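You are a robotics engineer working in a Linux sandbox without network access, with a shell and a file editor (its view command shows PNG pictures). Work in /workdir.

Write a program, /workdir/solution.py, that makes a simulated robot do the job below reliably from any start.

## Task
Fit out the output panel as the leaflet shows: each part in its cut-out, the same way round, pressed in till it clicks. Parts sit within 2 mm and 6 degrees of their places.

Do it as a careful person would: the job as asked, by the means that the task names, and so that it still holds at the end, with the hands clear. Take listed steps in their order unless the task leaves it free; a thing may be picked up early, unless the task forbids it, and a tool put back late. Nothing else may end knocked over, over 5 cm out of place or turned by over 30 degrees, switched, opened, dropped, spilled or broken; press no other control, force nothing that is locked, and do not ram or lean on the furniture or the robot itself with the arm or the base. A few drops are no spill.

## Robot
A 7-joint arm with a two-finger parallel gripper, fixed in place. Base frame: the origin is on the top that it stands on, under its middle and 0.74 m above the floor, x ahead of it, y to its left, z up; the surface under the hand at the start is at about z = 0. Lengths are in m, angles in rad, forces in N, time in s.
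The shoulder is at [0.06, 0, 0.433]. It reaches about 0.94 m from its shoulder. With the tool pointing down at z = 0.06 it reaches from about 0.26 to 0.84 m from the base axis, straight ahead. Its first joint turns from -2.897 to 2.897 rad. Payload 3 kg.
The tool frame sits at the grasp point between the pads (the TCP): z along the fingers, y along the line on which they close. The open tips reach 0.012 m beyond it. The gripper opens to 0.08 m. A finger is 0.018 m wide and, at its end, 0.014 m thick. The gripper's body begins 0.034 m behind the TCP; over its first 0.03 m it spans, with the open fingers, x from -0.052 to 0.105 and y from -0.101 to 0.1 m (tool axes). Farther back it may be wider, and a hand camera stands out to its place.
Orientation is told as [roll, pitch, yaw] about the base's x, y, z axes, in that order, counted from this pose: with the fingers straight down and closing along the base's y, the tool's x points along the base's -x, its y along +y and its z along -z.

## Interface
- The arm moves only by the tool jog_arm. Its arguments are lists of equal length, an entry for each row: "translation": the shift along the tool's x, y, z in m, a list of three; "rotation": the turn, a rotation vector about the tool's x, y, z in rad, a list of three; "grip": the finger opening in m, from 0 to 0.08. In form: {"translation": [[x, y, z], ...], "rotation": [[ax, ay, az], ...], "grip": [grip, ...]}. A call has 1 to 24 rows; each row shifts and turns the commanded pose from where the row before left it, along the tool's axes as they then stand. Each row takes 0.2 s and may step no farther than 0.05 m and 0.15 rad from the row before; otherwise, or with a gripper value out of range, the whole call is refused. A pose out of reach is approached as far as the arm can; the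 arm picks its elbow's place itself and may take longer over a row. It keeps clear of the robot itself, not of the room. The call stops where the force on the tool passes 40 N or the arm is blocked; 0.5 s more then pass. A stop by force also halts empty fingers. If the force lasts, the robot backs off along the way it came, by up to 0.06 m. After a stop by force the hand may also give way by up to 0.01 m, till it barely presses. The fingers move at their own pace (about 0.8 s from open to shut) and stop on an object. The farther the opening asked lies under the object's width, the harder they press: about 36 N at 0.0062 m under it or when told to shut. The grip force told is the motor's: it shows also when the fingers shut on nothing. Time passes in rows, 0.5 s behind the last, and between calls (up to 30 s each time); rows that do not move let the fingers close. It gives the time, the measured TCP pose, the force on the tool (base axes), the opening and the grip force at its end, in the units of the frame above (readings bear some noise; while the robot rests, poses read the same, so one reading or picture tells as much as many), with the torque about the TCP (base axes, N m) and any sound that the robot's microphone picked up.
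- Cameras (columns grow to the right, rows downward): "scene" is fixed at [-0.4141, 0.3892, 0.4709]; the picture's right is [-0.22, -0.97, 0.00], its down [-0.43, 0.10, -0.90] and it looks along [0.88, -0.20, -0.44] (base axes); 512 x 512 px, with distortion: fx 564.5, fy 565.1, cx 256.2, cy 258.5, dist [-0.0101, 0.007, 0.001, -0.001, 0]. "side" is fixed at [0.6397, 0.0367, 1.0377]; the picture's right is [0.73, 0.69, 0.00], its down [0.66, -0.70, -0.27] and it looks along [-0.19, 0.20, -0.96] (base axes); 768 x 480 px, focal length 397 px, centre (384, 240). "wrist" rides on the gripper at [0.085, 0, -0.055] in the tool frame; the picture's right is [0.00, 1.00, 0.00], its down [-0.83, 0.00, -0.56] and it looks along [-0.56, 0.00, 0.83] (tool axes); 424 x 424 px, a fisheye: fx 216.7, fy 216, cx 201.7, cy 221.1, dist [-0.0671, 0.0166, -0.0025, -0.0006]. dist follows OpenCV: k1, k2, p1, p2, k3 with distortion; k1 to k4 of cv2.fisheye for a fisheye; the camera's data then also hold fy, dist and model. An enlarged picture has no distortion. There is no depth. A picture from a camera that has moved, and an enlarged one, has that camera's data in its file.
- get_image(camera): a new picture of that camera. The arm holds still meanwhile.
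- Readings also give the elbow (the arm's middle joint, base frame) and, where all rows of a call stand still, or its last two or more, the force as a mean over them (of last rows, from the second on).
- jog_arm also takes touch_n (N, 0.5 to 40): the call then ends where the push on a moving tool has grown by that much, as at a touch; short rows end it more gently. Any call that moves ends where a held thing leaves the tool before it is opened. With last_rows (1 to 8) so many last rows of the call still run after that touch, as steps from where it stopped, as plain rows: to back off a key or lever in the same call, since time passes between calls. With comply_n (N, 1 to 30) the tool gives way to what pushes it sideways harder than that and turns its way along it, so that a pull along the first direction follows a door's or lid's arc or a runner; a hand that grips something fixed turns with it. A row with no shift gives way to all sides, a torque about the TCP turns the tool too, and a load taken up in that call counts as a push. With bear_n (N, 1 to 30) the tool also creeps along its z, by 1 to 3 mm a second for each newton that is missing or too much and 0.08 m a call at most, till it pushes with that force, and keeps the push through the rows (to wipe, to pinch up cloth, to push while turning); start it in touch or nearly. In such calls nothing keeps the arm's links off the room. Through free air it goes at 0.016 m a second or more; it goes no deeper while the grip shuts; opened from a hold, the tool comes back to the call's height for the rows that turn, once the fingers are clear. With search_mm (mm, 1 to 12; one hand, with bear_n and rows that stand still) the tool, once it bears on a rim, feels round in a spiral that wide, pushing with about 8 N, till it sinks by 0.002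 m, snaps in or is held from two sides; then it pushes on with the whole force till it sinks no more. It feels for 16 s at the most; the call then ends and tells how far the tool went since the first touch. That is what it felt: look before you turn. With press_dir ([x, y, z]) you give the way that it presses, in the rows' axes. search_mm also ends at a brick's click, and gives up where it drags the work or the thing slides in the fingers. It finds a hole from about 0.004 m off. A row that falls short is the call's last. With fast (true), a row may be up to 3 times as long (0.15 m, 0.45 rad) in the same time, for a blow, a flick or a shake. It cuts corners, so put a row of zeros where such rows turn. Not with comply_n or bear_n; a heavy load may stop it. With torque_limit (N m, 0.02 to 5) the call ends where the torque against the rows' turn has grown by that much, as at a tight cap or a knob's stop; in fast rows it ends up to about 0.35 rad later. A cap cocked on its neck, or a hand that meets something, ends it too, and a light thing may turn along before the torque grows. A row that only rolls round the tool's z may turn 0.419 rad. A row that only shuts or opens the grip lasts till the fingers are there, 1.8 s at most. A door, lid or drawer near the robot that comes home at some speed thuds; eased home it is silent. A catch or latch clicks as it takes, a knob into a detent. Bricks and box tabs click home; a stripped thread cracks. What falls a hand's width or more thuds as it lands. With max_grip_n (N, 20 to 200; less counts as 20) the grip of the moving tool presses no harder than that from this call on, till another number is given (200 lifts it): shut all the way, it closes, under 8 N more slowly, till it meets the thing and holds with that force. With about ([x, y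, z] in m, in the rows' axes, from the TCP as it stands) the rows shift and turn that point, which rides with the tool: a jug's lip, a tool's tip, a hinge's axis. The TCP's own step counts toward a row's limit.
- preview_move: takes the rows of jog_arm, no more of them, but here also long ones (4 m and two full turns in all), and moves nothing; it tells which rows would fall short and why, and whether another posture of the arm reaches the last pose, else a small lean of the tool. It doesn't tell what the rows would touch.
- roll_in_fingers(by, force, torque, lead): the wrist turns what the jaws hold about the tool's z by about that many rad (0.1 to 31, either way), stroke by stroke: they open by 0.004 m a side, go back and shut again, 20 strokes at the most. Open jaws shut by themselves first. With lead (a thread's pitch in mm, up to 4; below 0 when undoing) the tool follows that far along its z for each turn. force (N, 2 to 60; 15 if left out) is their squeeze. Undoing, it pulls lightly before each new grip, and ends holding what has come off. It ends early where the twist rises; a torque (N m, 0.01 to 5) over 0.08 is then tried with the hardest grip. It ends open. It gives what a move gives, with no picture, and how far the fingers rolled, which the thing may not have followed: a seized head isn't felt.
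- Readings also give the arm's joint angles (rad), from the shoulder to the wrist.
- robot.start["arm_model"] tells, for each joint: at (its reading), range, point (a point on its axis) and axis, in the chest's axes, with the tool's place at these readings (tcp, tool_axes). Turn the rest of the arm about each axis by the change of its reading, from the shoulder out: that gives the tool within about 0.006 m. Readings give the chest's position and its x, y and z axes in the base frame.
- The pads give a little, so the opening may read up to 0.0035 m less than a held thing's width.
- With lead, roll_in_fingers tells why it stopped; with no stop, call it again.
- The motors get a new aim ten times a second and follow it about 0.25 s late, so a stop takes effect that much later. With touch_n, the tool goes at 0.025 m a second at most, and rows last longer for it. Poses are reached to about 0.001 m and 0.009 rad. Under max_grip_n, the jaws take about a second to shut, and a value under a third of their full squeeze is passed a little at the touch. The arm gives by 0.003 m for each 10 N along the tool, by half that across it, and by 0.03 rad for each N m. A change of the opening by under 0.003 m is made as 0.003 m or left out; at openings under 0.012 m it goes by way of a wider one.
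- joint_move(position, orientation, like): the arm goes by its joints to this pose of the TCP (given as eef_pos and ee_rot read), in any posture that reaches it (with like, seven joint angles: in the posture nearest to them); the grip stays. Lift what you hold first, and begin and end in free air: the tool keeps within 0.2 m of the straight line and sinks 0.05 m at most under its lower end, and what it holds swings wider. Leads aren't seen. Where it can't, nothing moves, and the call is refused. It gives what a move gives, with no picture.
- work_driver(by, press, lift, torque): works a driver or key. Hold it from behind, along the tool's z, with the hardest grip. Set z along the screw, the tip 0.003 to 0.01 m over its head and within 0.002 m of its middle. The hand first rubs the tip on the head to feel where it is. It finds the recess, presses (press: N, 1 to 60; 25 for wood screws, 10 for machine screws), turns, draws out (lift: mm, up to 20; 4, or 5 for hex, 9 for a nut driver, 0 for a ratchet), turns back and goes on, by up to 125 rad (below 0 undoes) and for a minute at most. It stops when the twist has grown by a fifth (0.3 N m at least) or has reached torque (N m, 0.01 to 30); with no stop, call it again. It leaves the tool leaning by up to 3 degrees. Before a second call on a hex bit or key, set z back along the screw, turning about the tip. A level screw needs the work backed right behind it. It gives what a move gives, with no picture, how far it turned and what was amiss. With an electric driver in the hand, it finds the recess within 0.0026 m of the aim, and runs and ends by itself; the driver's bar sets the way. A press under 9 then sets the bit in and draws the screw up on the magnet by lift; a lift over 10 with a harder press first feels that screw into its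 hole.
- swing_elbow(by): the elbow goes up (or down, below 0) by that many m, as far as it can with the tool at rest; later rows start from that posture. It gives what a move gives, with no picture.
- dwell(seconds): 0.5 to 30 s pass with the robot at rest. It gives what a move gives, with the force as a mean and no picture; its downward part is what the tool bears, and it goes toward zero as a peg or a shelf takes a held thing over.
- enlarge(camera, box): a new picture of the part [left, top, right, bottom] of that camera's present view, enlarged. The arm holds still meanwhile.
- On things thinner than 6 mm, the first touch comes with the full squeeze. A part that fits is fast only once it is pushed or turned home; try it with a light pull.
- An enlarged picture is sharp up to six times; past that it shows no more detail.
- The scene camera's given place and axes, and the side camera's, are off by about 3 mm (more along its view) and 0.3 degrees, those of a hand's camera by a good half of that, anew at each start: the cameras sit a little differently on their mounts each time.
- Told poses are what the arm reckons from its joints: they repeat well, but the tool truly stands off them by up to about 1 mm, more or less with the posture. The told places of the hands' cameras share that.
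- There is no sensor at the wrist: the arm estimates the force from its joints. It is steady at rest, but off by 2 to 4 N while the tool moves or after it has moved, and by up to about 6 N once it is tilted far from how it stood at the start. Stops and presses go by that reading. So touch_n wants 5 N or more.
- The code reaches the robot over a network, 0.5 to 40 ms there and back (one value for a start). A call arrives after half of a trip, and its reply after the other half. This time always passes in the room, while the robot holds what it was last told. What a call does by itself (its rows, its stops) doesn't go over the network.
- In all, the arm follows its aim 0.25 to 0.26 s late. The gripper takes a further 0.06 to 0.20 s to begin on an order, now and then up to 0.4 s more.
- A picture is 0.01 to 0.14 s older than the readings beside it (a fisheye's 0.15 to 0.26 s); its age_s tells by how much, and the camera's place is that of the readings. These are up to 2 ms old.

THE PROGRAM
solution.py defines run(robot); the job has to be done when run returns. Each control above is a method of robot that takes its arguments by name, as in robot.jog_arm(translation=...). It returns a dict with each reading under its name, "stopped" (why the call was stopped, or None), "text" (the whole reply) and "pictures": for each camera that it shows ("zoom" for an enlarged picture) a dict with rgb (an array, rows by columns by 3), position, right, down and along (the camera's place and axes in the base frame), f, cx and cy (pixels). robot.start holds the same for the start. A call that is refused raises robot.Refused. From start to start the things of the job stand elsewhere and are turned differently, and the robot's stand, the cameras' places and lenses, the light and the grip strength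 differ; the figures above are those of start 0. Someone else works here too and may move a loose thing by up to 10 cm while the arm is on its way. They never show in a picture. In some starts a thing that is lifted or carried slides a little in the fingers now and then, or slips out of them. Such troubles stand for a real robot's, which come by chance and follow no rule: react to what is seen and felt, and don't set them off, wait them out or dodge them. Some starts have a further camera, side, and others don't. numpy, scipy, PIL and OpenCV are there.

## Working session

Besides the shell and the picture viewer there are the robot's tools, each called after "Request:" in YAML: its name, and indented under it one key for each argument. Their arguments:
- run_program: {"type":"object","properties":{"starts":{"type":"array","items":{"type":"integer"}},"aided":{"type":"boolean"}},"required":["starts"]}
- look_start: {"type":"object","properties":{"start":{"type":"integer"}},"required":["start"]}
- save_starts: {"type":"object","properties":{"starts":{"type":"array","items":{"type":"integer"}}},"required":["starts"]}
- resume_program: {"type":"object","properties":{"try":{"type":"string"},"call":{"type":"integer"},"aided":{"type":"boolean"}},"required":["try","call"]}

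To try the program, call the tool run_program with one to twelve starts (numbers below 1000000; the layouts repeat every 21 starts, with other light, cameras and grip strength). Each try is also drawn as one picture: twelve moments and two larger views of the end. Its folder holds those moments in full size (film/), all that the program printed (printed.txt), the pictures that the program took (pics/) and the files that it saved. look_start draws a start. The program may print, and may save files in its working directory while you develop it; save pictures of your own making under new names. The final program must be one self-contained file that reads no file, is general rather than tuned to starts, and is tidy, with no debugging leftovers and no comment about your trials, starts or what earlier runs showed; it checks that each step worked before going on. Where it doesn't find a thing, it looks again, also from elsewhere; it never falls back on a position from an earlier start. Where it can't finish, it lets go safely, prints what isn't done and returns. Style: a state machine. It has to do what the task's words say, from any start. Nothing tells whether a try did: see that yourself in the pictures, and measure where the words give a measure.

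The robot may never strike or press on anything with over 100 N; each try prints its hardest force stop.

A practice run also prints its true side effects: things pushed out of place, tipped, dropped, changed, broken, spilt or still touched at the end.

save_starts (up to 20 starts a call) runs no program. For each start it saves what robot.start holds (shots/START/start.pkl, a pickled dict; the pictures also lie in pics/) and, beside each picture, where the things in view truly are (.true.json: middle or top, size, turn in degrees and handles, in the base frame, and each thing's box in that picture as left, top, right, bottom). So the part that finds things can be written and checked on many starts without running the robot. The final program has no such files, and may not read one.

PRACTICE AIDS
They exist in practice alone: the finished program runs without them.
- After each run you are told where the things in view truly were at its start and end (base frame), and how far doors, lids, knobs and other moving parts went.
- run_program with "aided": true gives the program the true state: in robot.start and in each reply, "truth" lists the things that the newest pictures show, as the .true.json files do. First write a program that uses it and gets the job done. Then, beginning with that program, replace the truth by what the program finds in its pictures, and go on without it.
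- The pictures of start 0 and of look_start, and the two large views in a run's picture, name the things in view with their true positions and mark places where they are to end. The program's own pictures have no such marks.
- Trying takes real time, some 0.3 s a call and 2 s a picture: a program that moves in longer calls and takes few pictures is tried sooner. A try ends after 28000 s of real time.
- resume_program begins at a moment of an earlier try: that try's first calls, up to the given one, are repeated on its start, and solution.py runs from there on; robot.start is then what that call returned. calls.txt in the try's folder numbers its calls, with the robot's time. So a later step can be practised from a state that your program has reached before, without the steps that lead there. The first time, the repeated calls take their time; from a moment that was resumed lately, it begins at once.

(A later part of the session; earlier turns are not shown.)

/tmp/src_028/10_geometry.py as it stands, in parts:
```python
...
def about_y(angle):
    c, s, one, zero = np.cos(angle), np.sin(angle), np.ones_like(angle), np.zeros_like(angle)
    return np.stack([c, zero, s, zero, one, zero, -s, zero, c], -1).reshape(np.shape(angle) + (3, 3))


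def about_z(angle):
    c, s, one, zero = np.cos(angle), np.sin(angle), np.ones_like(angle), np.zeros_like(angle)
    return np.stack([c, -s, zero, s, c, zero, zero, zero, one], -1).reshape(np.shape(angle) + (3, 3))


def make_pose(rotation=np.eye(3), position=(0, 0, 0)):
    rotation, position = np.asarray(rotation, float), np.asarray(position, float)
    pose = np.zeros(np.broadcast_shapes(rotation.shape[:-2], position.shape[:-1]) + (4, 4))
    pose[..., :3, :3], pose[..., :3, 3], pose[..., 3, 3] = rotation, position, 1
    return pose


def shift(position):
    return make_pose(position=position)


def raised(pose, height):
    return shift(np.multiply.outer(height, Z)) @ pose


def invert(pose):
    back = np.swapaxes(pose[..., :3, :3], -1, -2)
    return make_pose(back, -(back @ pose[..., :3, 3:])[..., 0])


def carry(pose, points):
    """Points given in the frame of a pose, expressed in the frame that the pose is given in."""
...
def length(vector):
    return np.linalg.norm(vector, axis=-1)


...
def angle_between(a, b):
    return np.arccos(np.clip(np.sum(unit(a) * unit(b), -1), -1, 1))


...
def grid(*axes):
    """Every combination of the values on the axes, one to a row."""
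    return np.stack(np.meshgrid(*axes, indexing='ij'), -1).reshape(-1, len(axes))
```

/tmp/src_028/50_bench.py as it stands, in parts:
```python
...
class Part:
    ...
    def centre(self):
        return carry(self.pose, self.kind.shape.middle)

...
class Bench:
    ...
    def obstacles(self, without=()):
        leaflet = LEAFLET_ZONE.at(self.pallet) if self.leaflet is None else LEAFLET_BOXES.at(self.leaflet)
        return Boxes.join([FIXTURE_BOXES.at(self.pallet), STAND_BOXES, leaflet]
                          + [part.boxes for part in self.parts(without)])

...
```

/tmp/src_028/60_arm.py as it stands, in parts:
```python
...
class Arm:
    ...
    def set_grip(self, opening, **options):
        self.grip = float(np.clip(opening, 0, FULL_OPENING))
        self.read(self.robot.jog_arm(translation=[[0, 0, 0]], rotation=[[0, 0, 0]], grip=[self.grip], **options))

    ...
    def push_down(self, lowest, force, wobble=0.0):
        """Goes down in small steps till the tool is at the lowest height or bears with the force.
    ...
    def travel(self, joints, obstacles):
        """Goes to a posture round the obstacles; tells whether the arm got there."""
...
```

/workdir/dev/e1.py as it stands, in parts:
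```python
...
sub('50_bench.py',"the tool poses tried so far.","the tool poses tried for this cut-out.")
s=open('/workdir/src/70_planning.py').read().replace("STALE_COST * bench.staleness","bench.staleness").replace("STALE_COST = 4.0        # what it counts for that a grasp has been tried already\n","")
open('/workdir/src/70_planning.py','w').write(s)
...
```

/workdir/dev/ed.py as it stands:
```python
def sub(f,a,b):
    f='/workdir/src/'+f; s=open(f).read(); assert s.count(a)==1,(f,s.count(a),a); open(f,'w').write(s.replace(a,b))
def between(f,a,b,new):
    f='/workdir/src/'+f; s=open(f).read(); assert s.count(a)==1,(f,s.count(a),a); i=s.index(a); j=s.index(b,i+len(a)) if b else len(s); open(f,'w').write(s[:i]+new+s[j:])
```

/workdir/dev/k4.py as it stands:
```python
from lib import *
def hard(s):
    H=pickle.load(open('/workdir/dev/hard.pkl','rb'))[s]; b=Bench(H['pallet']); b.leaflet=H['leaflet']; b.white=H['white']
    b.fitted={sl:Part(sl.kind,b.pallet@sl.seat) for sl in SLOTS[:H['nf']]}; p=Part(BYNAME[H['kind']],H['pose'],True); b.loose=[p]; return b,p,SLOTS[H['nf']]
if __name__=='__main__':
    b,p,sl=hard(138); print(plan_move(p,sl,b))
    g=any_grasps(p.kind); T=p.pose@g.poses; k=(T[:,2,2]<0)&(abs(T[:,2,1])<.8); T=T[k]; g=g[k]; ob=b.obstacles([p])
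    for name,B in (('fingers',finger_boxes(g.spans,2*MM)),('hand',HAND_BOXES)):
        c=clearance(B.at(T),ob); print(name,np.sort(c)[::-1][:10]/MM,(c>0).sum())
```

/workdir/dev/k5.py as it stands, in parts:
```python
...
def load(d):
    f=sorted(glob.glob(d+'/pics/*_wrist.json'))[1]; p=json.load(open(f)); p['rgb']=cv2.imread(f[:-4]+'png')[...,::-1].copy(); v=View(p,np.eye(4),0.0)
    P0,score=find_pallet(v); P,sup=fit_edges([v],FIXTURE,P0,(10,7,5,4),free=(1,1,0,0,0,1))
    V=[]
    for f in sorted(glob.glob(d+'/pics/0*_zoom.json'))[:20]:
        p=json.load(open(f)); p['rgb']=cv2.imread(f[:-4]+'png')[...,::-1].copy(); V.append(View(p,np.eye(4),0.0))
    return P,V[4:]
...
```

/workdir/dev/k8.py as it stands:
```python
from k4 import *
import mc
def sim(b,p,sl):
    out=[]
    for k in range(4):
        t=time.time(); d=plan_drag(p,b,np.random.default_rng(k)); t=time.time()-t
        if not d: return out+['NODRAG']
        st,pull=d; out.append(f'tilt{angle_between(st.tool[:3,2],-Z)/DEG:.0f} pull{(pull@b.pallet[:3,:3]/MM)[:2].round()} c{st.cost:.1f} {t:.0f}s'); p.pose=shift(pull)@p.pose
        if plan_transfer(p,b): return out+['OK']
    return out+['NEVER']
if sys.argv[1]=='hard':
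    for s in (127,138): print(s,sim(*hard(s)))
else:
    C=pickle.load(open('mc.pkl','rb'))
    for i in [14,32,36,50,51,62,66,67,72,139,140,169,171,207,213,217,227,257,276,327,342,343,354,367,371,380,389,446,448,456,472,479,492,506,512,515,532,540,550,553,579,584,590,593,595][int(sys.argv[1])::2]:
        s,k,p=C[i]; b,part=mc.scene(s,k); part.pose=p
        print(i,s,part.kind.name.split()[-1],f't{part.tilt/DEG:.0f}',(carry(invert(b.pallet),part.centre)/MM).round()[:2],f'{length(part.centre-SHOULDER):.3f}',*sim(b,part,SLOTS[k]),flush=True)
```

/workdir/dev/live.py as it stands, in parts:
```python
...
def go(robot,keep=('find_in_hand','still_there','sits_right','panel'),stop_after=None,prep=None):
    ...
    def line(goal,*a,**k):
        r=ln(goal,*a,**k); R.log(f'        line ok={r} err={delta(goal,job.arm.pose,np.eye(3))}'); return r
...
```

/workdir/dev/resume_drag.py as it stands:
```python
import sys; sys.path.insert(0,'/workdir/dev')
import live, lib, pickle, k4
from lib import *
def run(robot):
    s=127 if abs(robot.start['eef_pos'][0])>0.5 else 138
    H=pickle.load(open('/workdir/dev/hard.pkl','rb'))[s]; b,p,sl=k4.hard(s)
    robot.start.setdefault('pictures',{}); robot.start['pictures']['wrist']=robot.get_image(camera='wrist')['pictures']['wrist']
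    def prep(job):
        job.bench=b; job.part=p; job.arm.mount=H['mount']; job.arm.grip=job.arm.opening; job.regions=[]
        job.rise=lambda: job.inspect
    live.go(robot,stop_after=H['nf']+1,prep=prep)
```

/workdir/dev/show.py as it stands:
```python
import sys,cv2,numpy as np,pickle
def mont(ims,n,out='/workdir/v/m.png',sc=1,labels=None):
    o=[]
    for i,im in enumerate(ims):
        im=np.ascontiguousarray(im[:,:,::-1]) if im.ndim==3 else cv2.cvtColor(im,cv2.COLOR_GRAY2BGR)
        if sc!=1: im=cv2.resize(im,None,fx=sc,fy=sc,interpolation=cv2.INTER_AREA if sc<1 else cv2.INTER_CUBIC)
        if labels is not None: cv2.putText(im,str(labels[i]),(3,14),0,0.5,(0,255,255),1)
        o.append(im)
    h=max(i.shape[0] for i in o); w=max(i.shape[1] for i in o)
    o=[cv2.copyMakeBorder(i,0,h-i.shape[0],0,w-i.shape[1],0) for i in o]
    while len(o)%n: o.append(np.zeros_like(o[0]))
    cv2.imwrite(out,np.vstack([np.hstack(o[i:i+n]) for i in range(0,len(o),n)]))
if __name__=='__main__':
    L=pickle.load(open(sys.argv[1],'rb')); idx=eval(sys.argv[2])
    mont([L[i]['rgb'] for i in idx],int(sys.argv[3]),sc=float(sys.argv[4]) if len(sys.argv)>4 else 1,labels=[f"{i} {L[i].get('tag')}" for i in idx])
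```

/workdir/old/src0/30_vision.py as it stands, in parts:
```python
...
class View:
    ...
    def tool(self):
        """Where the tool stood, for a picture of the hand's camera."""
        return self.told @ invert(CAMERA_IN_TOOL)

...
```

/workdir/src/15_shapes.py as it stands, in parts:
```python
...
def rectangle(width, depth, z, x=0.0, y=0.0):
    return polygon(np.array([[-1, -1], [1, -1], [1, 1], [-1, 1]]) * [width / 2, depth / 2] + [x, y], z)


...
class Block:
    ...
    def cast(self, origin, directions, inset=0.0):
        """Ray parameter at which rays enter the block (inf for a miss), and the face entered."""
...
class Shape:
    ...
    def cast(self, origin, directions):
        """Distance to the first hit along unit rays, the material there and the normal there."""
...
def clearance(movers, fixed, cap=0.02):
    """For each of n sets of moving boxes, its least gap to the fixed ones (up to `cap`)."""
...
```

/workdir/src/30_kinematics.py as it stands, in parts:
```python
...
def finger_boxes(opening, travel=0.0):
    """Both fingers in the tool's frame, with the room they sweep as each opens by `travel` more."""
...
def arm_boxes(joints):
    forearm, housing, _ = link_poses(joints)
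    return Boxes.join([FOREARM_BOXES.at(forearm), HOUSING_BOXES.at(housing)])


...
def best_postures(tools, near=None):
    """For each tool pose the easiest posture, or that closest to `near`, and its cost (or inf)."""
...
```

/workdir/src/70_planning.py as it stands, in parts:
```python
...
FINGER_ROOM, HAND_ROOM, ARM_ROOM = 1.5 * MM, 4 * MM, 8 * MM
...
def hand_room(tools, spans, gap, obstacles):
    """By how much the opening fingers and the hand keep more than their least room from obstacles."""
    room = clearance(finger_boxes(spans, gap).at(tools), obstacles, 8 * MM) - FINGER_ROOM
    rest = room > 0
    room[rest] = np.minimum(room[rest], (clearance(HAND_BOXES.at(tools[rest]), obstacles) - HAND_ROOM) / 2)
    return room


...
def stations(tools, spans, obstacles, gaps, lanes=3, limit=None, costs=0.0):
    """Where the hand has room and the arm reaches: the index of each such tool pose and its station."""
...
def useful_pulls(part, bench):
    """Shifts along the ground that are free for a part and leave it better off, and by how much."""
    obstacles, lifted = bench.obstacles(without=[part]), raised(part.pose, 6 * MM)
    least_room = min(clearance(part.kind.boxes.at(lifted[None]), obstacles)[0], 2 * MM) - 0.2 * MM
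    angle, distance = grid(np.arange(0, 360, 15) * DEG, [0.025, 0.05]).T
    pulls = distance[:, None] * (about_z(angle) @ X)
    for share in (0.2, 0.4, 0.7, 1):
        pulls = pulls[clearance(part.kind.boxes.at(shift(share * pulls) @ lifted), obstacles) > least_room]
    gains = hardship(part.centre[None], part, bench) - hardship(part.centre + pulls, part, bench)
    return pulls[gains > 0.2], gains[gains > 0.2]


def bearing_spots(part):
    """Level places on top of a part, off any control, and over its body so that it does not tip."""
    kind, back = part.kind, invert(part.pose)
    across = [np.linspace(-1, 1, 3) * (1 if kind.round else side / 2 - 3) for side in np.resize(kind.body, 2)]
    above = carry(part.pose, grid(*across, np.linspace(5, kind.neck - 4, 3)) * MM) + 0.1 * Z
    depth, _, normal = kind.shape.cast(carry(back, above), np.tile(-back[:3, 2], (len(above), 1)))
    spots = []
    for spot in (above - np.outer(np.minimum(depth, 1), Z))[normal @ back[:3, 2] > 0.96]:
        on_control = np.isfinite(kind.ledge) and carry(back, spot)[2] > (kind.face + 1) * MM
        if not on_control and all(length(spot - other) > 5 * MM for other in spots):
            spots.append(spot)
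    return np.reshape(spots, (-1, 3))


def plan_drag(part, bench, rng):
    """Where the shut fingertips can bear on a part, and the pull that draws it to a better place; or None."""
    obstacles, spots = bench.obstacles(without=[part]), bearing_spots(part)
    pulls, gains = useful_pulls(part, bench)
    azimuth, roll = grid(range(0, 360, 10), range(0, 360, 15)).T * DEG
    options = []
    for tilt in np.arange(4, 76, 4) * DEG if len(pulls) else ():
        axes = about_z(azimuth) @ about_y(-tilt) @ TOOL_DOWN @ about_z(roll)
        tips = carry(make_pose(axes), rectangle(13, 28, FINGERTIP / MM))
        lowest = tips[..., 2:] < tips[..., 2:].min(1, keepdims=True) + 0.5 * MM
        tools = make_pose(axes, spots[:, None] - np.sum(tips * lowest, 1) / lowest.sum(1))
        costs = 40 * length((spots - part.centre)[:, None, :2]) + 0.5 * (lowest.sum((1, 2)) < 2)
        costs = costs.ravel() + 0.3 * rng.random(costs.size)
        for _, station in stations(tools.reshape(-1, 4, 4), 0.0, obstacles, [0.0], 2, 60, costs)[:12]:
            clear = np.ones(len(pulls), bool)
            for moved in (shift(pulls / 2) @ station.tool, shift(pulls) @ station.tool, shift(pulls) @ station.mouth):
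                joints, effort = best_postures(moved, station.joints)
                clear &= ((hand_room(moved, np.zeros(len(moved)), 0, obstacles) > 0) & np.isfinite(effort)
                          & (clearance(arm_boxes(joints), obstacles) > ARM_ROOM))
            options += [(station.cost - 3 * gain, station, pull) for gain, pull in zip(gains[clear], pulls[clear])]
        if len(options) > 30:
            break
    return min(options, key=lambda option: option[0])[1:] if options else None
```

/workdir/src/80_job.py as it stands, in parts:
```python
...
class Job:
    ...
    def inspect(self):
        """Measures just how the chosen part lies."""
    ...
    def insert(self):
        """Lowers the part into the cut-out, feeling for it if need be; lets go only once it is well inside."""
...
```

```bash
cd /workdir; cat > solution.py <<'E'
import sys; sys.path.insert(0,'/workdir/dev')
import live, lib, pickle
from lib import *
def run(robot):
    def prep(job):
        def exp():
            arm,b,part=job.arm,job.bench,job.part; R=arm.robot
            print(part.kind.name,part.centre.round(3),part.tilt/DEG)
            for n,(tilt,roll,op) in enumerate([(0,0,0),(0,0,.02),(35,180,0),(35,165,0),(55,180,0),(35,90,0)]):
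                part=job.part; obstacles=b.obstacles([part])
                az=np.arange(0,360,15)*DEG
                axes=about_z(az)@about_y(-tilt*DEG)@TOOL_DOWN@about_z(roll*DEG)
                tips=carry(make_pose(axes),rectangle(13,28,12)); lowest=tips[...,2:]<tips[...,2:].min(1,keepdims=True)+.5*MM
                spot=carry(part.pose,part.kind.face*MM*Z)
                T=make_pose(axes,spot-np.sum(tips*lowest,1)/lowest.sum(1))
                st=stations(T,op,obstacles,[0.0],1)
                if not st: print(tilt,roll,'no station'); continue
                st=st[0][1]; arm.set_grip(op); arm.travel(st.joints,b.obstacles())
                arm.line(raised(st.tool,4*MM),5*MM); arm.push_down(st.tool[2,3]-5*MM,5)
                pull=b.pallet[:3,1]*0.012*(1 if n%2 else -1)
                f0=arm.force; arm.line(shift(pull/2)@arm.aim,2*MM); f1=arm.force; arm.line(shift(pull/2)@arm.aim,2*MM); f2=arm.force
                arm.line(raised(arm.pose,.04)); f3=arm.force
                before=part.centre; job.inspect()
                print(tilt,roll,op,'moved',((job.part.centre-before)/MM).round(1),'pull',(pull/MM).round(),f0,f1,f2,f3)
            return None
        job.plan=exp
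    live.go(robot,prep=prep)
E
```

```text
(no output)
```

Request:
run_program:
  starts: [1]
  aided: true

```text
start 1: the program ran to its end; ended at 211 s after 163 calls; force stops 0; side effects: none; picture: runs/032_start1/film.png
truly, at the start (base frame, m): mains outlet middle [0.25, 0.319, 0.025], turned 55.0 degrees; mains outlet middle [0.167, 0.274, 0.028], turned 178.0 degrees; volt meter middle [0.752, 0.072, 0.027], turned 106.0 degrees; charging module middle [0.637, 0.031, 0.01], turned 172.0 degrees; rocker switch middle [0.711, 0.334, 0.017], turned 97.0 degrees; reset breaker middle [0.834, 0.058, 0.017], turned -158.0 degrees; pilot lamp middle [0.788, 0.348, 0.008], turned 82.0 degrees; panel leaflet middle [0.515, 0.459, 0.133], turned 0.0 degrees; output panel middle [0.505, 0.19, 0.042], turned 0.0 degrees; output panel pallet middle [0.505, 0.19, 0.023], turned 0.0 degrees
truly, at the end (base frame, m): mains outlet middle [0.25, 0.319, 0.025], turned 55.0 degrees; mains outlet middle [0.168, 0.267, 0.028], turned 178.0 degrees; volt meter middle [0.752, 0.072, 0.027], turned 106.0 degrees; charging module middle [0.637, 0.031, 0.01], turned 172.0 degrees; rocker switch middle [0.711, 0.334, 0.017], turned 97.0 degrees; reset breaker middle [0.834, 0.058, 0.017], turned -158.0 degrees; pilot lamp middle [0.788, 0.348, 0.008], turned 82.0 degrees; output panel middle [0.505, 0.19, 0.042], turned 0.0 degrees; output panel pallet middle [0.505, 0.19, 0.023], turned 0.0 degrees; panel leaflet middle [0.515, 0.459, 0.133], turned 0.0 degrees
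mains outlet [0.167 0.274 0.028] 0.02780325580936056
0 0 0 moved [ 0.1 -8.9  0.2] pull [ -0. -12.   0.] [-4.   0.2  7.2] [-0.5  5.8  6.2] [-0.1  5.9  7.9] [-0.8  1.5 -0.8]
0 0 no station
35 180 0 moved [ 0.4 -5.8  0.1] pull [ -0. -12.   0.] [-1.   1.9 12.1] [-1.6  6.2 10.9] [-2.2  6.5 10.3] [-1.1 -0.3  0.4]
35 165 0 moved [ 0.   0.6 -0.3] pull [ 0. 12. -0.] [-3.1  0.4  8.5] [-1.7 -7.1 16.2] [-2.8 -3.9 25.5] [-0.8  0.9 -1.6]
55 180 0 moved [-0.1 -0.1  0.2] pull [ -0. -12.   0.] [-0.6  0.2  7.9] [-2.7  1.5 10. ] [-3.5  1.7  7. ] [-1.2 -0.8 -0.9]
35 90 0 moved [0.6 7.3 0. ] pull [ 0. 12. -0.] [-2.3 -0.1  9.7] [-1.1  1.2 10.2] [ 0.  -8.6 12.5] [-0.6  0.9  0. ]
Not fitted: mains outlet, mains outlet, volt meter, charging module, rocker switch, pilot lamp, reset breaker
 real=169
```

```bash
cd /workdir/dev; export OMP_NUM_THREADS=1 OPENBLAS_NUM_THREADS=1; python - <<'E'
from ed import *
sub('70_planning.py','np.linspace(5, kind.neck - 4, 3)','np.linspace(5, kind.neck - 2, 3)')
sub('70_planning.py','np.arange(4, 76, 4) * DEG','np.arange(4, 45, 4) * DEG')
E
cat > k10.py <<'E'
from k4 import *
b,p,sl=hard(127); P0=p.pose
for d in ([0,0,0],[.5,.2,-.6],[2,0,0],[4.8,-4,-1],[4.8,-4,0],[7,-4,0]):
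    p.pose=shift(np.array(d)*MM)@P0; t=time.time(); r=plan_drag(p,b,np.random.default_rng(0))
    if r:
        st,pull=r; print(d,f'{length(p.centre-SHOULDER):.4f}',f'tilt{angle_between(st.tool[:3,2],-Z)/DEG:.0f} y_z={st.tool[2,1]:.2f}',(pull/MM).round(),((st.tool[:3,3]+st.tool[:3,2]*.012-p.centre)/MM).round(),f'{time.time()-t:.0f}s')
    else: print(d,f'{length(p.centre-SHOULDER):.4f}',None)
E
python k10.py; grep -n "eef_pos\|joint_move" ../runs/022_start85/log.txt | tail -n 3 | cut -c1-200; python - <<'E'
import pickle
from lib import *
f=open('../runs/022_start85/rec.pkl','rb'); L=[]
while True:
    try: r=pickle.load(f)
    except EOFError: break
    if r['tag']=='plan': L.append(r)
r=L[-1]; p=Part(LAMP,r['part'][2]); print(p.centre,length(p.centre-SHOULDER))
E
```

```text
[0, 0, 0] 0.9479 tilt36 y_z=0.42 [-50.   0.   0.] [ 8.  1. 15.] 2s
[0.5, 0.2, -0.6] 0.9487 tilt40 y_z=0.32 [-50.   0.   0.] [ 8. -1. 15.] 2s
[2, 0, 0] 0.9496 tilt40 y_z=0.32 [-50.   0.   0.] [ 8. -1. 15.] 2s
[4.8, -4, -1] 0.9510 None
[4.8, -4, 0] 0.9505 tilt36 y_z=-0.29 [-12.  22.   0.] [-5. 13. 14.] 2s
[7, -4, 0] 0.9524 None
1300:  #667 joint_move t=704.5 real=684+2.3 {} [0.801, 0.3235, 0.0998] F=[0.4, 1.7, 0.6] op=0.0471 dq=0.04 q=[0.51, 1.25, -0.14, 1.0, 0.04, 0.68, 0.46] 
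1303:  #670 joint_move t=708.5 real=687+1.5 {} [0.8235, 0.2376, 0.139] F=[0.6, 3.5, 0.5] op=0.0471 dq=0.00 q=[0.26, 1.18, 0.02, 0.99, 0.26, 0.88, -1.2] 
1306:  #673 joint_move t=712.4 real=690+1.6 {} [0.8179, 0.3142, 0.1063] F=[1.1, 0.9, 2.6] op=0.0471 dq=0.08 q=[0.39, 1.19, -0.01, 1.21, -0.24, 0.24, -2.81] 
[0.847 0.322 0.008] 0.9509947227952739
```

```bash
cd /workdir/dev; export OMP_NUM_THREADS=1 OPENBLAS_NUM_THREADS=1; python - <<'E'
from ed import *
between('70_planning.py','def plan_drag(',None,'''def plan_drag(part, bench, rng):
    """Where an edge of the shut fingertips can bear on a part, and the pull that draws it to a better place."""
    obstacles, spots = bench.obstacles(without=[part]), bearing_spots(part)
    pulls, gains = useful_pulls(part, bench)
    azimuth, tilt, aside = grid(np.arange(0, 360, 6) * DEG, np.arange(-44, 45, 4) * DEG, np.arange(-10, 11, 5) * MM).T
    axes = about_z(azimuth) @ about_y(tilt) @ TOOL_DOWN
    edge = np.c_[-6.5 * MM * np.sign(tilt), aside, np.full(len(tilt), FINGERTIP)]
    options = []
    for spot in spots if len(pulls) else ():
        costs = 40 * length((spot - part.centre)[:2]) + np.abs(tilt) + 40 * np.abs(aside) + 0.3 * rng.random(len(tilt))
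        for _, station in stations(make_pose(axes, spot) @ shift(-edge), 0.0, obstacles, [0.0], 2, 60, costs)[:12]:
            clear = np.ones(len(pulls), bool)
            for moved in (shift(pulls / 2) @ station.tool, shift(pulls) @ station.tool, shift(pulls) @ station.mouth):
                joints, effort = best_postures(moved, station.joints)
                clear &= ((hand_room(moved, np.zeros(len(moved)), 0, obstacles) > 0) & np.isfinite(effort)
                          & (clearance(arm_boxes(joints), obstacles) > ARM_ROOM))
            options += [(station.cost - 3 * gain, station, pull) for gain, pull in zip(gains[clear], pulls[clear])]
    return min(options, key=lambda option: option[0])[1:] if options else None
''')
E
python - <<'E'
from lib import *
for t in (-.5,.5):
    A=about_y(t)@TOOL_DOWN; print(t,(A@[-6.5*np.sign(t),0,12])[2],(A@[6.5*np.sign(t),0,12])[2])
E
python k10.py
```

```text
-0.5 -13.647256743611793 -7.414724741757153
0.5 -13.647256743611793 -7.414724741757153
[0, 0, 0] 0.9479 tilt36 y_z=0.00 [-48.  13.   0.] [-11.   9.  11.] 1s
[0.5, 0.2, -0.6] 0.9487 tilt36 y_z=0.00 [-50.   0.   0.] [-10.  10.  11.] 1s
[2, 0, 0] 0.9496 tilt36 y_z=0.00 [-50.   0.   0.] [-10.  10.  11.] 1s
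[4.8, -4, -1] 0.9510 None
[4.8, -4, 0] 0.9505 None
[7, -4, 0] 0.9524 None
```

```bash
cd /workdir/dev; export OMP_NUM_THREADS=1 OPENBLAS_NUM_THREADS=1; cat > k9.py <<'E'
from k4 import *
bench,part,sl=hard(127); part.pose=shift(np.array([4.8,-4,-.5])*MM)@part.pose
obstacles=bench.obstacles([part]); spots=bearing_spots(part); print((carry(invert(bench.pallet),spots)/MM).round(1), length(spots-SHOULDER))
azimuth, tilt, aside = grid(np.arange(0, 360, 6) * DEG, np.arange(-44, 45, 4) * DEG, np.arange(-10, 11, 5) * MM).T
axes = about_z(azimuth) @ about_y(tilt) @ TOOL_DOWN
edge = np.c_[-6.5 * MM * np.sign(tilt), aside, np.full(len(tilt), FINGERTIP)]
T=make_pose(axes, spots[-1]) @ shift(-edge)
j,e=best_postures(T); k=np.flatnonzero(np.isfinite(e)); 
f=clearance(finger_boxes(np.zeros(len(k))).at(T[k]),obstacles); h=clearance(HAND_BOXES.at(T[k]),obstacles); arm=clearance(arm_boxes(j[k]),obstacles)
o=np.argsort(-np.minimum(f,np.minimum(h-3*MM,arm-6*MM)))[:12]
print(len(k)); print(np.c_[azimuth[k]/DEG,tilt[k]/DEG,aside[k]/MM,f/MM,h/MM,arm/MM][o].round(1))
E
python k9.py
```

```text
[[354.6 134.8  13.4]
 [346.3 133.4  14.1]
 [337.9 132.   14.8]] [0.959 0.951 0.943]
309
[[204.   32.   10.    7.1   8.   20. ]
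 [210.   32.   10.    6.9   7.1  20. ]
 [216.   32.   10.    6.8   6.1  20. ]
 [216.   32.    5.    3.   10.4  20. ]
 [216.   36.    5.    2.9   8.4  20. ]
 [210.   32.    5.    2.8  11.3  20. ]
 [210.   36.    5.    2.7   8.5  20. ]
 [204.   32.    5.    2.6  12.   20. ]
 [204.   36.    5.    2.6   8.4  20. ]
 [216.   36.    0.    2.3   9.8  20. ]
 [216.   40.    5.    2.8   4.9  20. ]
 [216.   40.    0.    2.1   4.9  20. ]]
```

```bash
cd /workdir/dev; export OMP_NUM_THREADS=1 OPENBLAS_NUM_THREADS=1; cat >> k9.py <<'E'
pulls,gains=useful_pulls(part,bench); print(np.c_[pulls[:,:2]/MM,gains].round(1).tolist())
S=stations(T,0.0,obstacles,[0.0],2,60,np.abs(tilt)+40*np.abs(aside)); print(len(S))
for i,station in S[:3]:
    print(azimuth[i]/DEG,tilt[i]/DEG,aside[i])
    for moved in (shift(pulls / 2) @ station.tool, shift(pulls) @ station.tool, shift(pulls) @ station.mouth):
        joints, effort = best_postures(moved, station.joints)
        print((hand_room(moved, np.zeros(len(moved)), 0, obstacles)/MM).round(1),np.isfinite(effort)*1,(clearance(arm_boxes(joints), obstacles)/MM).round())
E
python k9.py | tail -n +15
```

```text
 [216.   40.    5.    2.8   4.9  20. ]
 [216.   40.    0.    2.1   4.9  20. ]]
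[[12.5, 21.7, 0.3], [6.5, 24.1, 0.4], [0.0, 25.0, 0.5], [0.0, 50.0, 0.4], [-6.5, 24.1, 0.6], [-12.9, 48.3, 0.7], [-12.5, 21.7, 0.6], [-25.0, 43.3, 1.1], [-17.7, 17.7, 0.6], [-35.4, 35.4, 1.4], [-21.7, 12.5, 0.5], [-43.3, 25.0, 1.4], [-24.1, 6.5, 0.3], [-48.3, 12.9, 1.0], [-50.0, 0.0, 0.5]]
29
204.0 32.0 0.01
[-2.  -2.6 -2.9 -8.3 -2.8 -8.1 -3.4 -8.7 -3.9 -9.7 -3.9 -9.9 -3.6 -9.2 -7.8] [0 0 0 0 0 0 1 1 1 1 1 1 1 1 1] [20. 20. 20. 20. 20. 20. 16.  9. 18. 13. 20. 18. 20. 20. 20.]
[ -4.2  -7.3  -8.3 -16.7  -8.1 -18.7  -8.7 -16.8  -9.7 -20.3  -9.9 -21.7  -9.2 -19.8 -14.2] [0 0 0 0 0 0 1 1 1 1 1 1 1 1 1] [20. 20. 20. 20. 20. 20.  9. -4. 13.  5. 18. 14. 20. 20. 20.]
[  6.5   6.5   4.6  -4.1   2.3  -6.7   0.6 -10.1  -0.4 -12.   -0.5  -9.9   0.1  -4.8   0.8] [1 1 1 1 1 1 1 1 1 1 1 1 1 1 1] [20. 20. 20. 16. 20. 20. 20. 20. 20. 20. 20. 20. 20. 20. 20.]
216.0 32.0 0.005
[ 3.4  1.9  0.4 -2.5 -0.9 -5.  -1.9 -7.  -2.5 -8.3 -2.8 -8.8 -2.7 -7.8 -5.2] [0 0 0 0 0 0 1 1 1 1 1 1 1 1 1] [20. 20. 20. 20. 20. 20. 20. 20. 20. 20. 20. 20. 20. 20. 20.]
[  3.6   0.5  -2.5  -8.2  -5.  -13.2  -7.  -17.2  -8.3 -19.8  -8.8 -17.8  -7.8 -13.   -7.4] [0 0 0 0 0 0 1 1 1 1 1 1 1 1 1] [20. 20. 20. 20. 20. 20. 20. 14. 20. 20. 20. 20. 20. 20. 20.]
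[ 6.5  6.5  5.5 -0.2  2.9 -5.3  1.8 -8.8  2.8 -6.7  4.6 -3.2  6.5  2.   6.5] [1 1 1 1 1 1 1 1 1 1 1 1 1 1 1] [20. 20. 20. 20. 20. 20. 20. 20. 20. 20. 20. 20. 20. 20. 20.]
210.0 32.0 0.005
[ 3.5  2.   0.5 -2.6 -0.7 -5.  -1.6 -6.8 -2.2 -8.  -2.3 -8.3 -2.1 -7.9 -6.6] [0 0 0 0 0 0 1 1 1 1 1 1 1 1 1] [20. 20. 20. 20. 20. 20. 20. 15. 20. 19. 20. 20. 20. 20. 20.]
[  0.5  -0.9  -2.6 -12.5  -5.  -12.7  -6.8 -17.3  -8.  -19.6  -8.3 -20.2  -7.9 -15.4  -9.9] [0 0 0 0 0 0 1 1 1 1 1 1 1 1 1] [20. 20. 20. 20. 20. 20. 15.  1. 19.  9. 20. 19. 20. 20. 20.]
[ 6.5  6.5  6.1 -0.1  3.6 -5.   1.8 -8.7  0.7 -9.2  1.5 -5.3  3.9 -0.5  4.9] [1 1 1 1 1 1 1 1 1 1 1 1 1 1 1] [20. 20. 20. 20. 20. 20. 20. 20. 20. 20. 20. 20. 20. 20. 20.]
```

```bash
cd /workdir/dev; export OMP_NUM_THREADS=1 OPENBLAS_NUM_THREADS=1; python - <<'E'
from ed import *
sub('70_planning.py','[0.025, 0.05]).T','[0.015, 0.03, 0.05]).T')
sub('70_planning.py','return pulls[gains > 0.2], gains[gains > 0.2]','return pulls[gains > 0.1], gains[gains > 0.1]')
sub('70_planning.py','[0.0], 2, 60, costs)[:12]:','[0.0], 2, 60, costs)[:30]:')
E
python k10.py; (timeout 500 python k8.py 0 > k8_0.txt 2>&1 &) ; timeout 500 python k8.py 1 > k8_1.txt 2>&1; sleep 8; sort -n k8_0.txt k8_1.txt | cut -c1-170
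```

```text
[0, 0, 0] 0.9479 tilt36 y_z=0.00 [-48.  13.   0.] [-11.   9.  11.] 2s
[0.5, 0.2, -0.6] 0.9487 tilt40 y_z=0.00 [-48.  13.   0.] [-7.  7. 11.] 2s
[2, 0, 0] 0.9496 tilt40 y_z=0.00 [-48.  13.   0.] [-11.   9.  11.] 2s
[4.8, -4, -1] 0.9510 tilt40 y_z=0.00 [-48.  13.   0.] [-11.   9.  11.] 1s
[4.8, -4, 0] 0.9505 tilt40 y_z=0.00 [-48.  13.   0.] [-6.  7. 11.] 2s
[7, -4, 0] 0.9524 tilt36 y_z=0.00 [-7. 13.  0.] [ 2. -2. 11.] 1s
14 8 switch t85 [421. -11.] 0.971 NODRAG
32 18 meter t0 [417. -45.] 0.963 tilt36 pull[-13. -48.] c5.1 6s OK
36 1 switch t0 [259. 221.] 0.915 tilt44 pull[-13. -48.] c5.4 1s OK
50 2 switch t170 [446.  97.] 0.986 NODRAG
51 14 switch t0 [348. 144.] 0.956 NODRAG
62 14 switch t0 [341. 172.] 0.961 NODRAG
66 8 meter t0 [236. 228.] 0.881 tilt36 pull[-13. -48.] c4.9 3s OK
67 4 meter t83 [441.  88.] 0.967 NODRAG
72 13 switch t85 [394. 161.] 0.965 tilt40 pull[-50.   0.] c5.5 4s OK
139 1 switch t0 [248. 216.] 0.904 NODRAG
140 13 switch t85 [435.  52.] 0.968 tilt40 pull[-43. -25.] c5.7 4s OK
169 4 meter t83 [413. 161.] 0.972 tilt40 pull[-13. -48.] c5.3 5s OK
171 1 lamp t86 [275. 230.] 0.935 NODRAG
207 7 module t84 [446. -90.] 0.963 tilt36 pull[-43.  25.] c5.0 5s OK
213 19 switch t0 [411. 183.] 0.984 NODRAG
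217 8 switch t85 [414.  60.] 0.978 NODRAG
227 18 module t180 [378. 151.] 0.967 NODRAG
257 13 module t84 [446.  -4.] 0.966 NODRAG
276 6 module t84 [452.  25.] 0.968 NODRAG
327 19 switch t0 [310. 235.] 0.936 NODRAG
342 14 switch t0 [262. 223.] 0.919 NODRAG
343 1 breaker t84 [401. -76.] 0.953 NODRAG
354 2 switch t170 [439.  40.] 0.967 tilt40 pull[-50.  -0.] c5.6 4s OK
367 10 switch t85 [431. -30.] 0.962 tilt44 pull[-43. -25.] c4.9 5s OK
371 4 meter t83 [441. 128.] 0.982 NODRAG
380 9 meter t0 [337. 188.] 0.965 tilt44 pull[-21. -21.] c6.0 4s OK
389 14 switch t0 [323. 163.] 0.942 tilt44 pull[-29.   8.] c5.4 1s tilt40 pull[-30.  -0.] c4.6 1s NODRAG
446 21 breaker t84 [196. 225.] 0.858 tilt32 pull[ 25. -43.] c5.0 1s OK
448 8 meter t0 [266. 228.] 0.904 tilt44 pull[-13. -48.] c5.4 3s OK
456 18 module t180 [381. 146.] 0.969 NODRAG
472 9 meter t0 [241. 208.] 0.898 tilt40 pull[ -8. -29.] c4.4 3s OK
479 3 module t180 [436.  15.] 0.965 tilt40 pull[-43. -25.] c5.0 5s OK
492 7 module t84 [436. -18.] 0.971 NODRAG
506 10 switch t85 [436.  32.] 0.984 NODRAG
512 10 switch t85 [449. -52.] 0.971 NODRAG
515 7 switch t85 [410.  52.] 0.970 NODRAG
532 7 switch t85 [323. 173.] 0.952 tilt44 pull[-15.  -4.] c7.0 2s NODRAG
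540 14 switch t0 [326. 149.] 0.940 tilt44 pull[-48.  13.] c5.1 1s OK
550 7 switch t85 [295. 163.] 0.926 NODRAG
553 13 module t84 [448. -55.] 0.960 tilt36 pull[-48. -13.] c5.0 5s OK
579 18 lamp t86 [427. -17.] 0.977 NODRAG
584 2 switch t170 [424.  61.] 0.959 tilt36 pull[-43. -25.] c4.7 5s OK
590 9 meter t0 [355. 171.] 0.973 tilt44 pull[-48. -13.] c6.0 4s OK
593 7 module t84 [435. -26.] 0.968 NODRAG
595 1 lamp t86 [344. 164.] 0.964 NODRAG
```

```bash
cd /workdir/dev; export OMP_NUM_THREADS=1 OPENBLAS_NUM_THREADS=1; python - <<'E'
from ed import *
between('70_planning.py','def bearing_spots(','def plan_drag(','''def bearing_spots(part):
    """Level places on top of a part, over its body so that it does not tip; none if a control stands there."""
    kind, back, spots = part.kind, invert(part.pose), []
    if np.isfinite(kind.ledge) and part.tilt < 60 * DEG:
        return spots
    across = [np.linspace(-1, 1, 3) * (1 if kind.round else side / 2 - 3) for side in np.resize(kind.body, 2)]
    above = carry(part.pose, grid(*across, np.linspace(5, kind.neck - 2, 3)) * MM) + 0.1 * Z
    depth, _, normal = kind.shape.cast(carry(back, above), np.tile(-back[:3, 2], (len(above), 1)))
    for spot in (above - np.outer(np.minimum(depth, 1), Z))[normal @ back[:3, 2] > 0.96]:
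        if all(length(spot - other) > 5 * MM for other in spots):
            spots.append(spot)
    return spots


''')
E
cp resume_drag.py ../solution.py
```

```text
(no output)
```

Request:
resume_program:
  try: "029_start127"
  call: 515

```text
start 127: the program ran to its end; ended at 960 s after 296 calls; force stops 0; side effects: none; picture: runs/033_start127/film.png
truly, at the start (base frame, m): mains outlet middle [0.25, 0.319, 0.025], turned 55.0 degrees; mains outlet middle [0.167, 0.274, 0.028], turned 178.0 degrees; volt meter middle [0.752, 0.072, 0.027], turned 106.0 degrees; charging module middle [0.637, 0.031, 0.01], turned 172.0 degrees; rocker switch middle [0.711, 0.334, 0.017], turned 97.0 degrees; reset breaker middle [0.834, 0.058, 0.017], turned -158.0 degrees; pilot lamp middle [0.788, 0.348, 0.008], turned 82.0 degrees; panel leaflet middle [0.515, 0.459, 0.133], turned 0.0 degrees; output panel middle [0.505, 0.19, 0.042], turned 0.0 degrees; output panel pallet middle [0.505, 0.19, 0.023], turned 0.0 degrees
truly, at the end (base frame, m): mains outlet middle [0.473, 0.187, 0.038], turned 0.0 degrees; mains outlet middle [0.415, 0.187, 0.038], turned 0.0 degrees; volt meter middle [0.541, 0.211, 0.039], turned 0.0 degrees; charging module middle [0.541, 0.163, 0.037], turned 0.0 degrees; rocker switch middle [0.603, 0.209, 0.041], turned 0.0 degrees; reset breaker middle [0.834, 0.058, 0.017], turned -158.0 degrees; pilot lamp middle [0.614, 0.162, 0.041], turned -61.0 degrees; output panel middle [0.505, 0.189, 0.042], turned 0.0 degrees; output panel pallet middle [0.505, 0.19, 0.023], turned 0.0 degrees; panel leaflet middle [0.515, 0.459, 0.133], turned 0.0 degrees
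Fitted: pilot lamp
Not fitted: reset breaker
LOSE@inspect lamT85 slid(0,-0,15|0.9) lamF0 real=340
```

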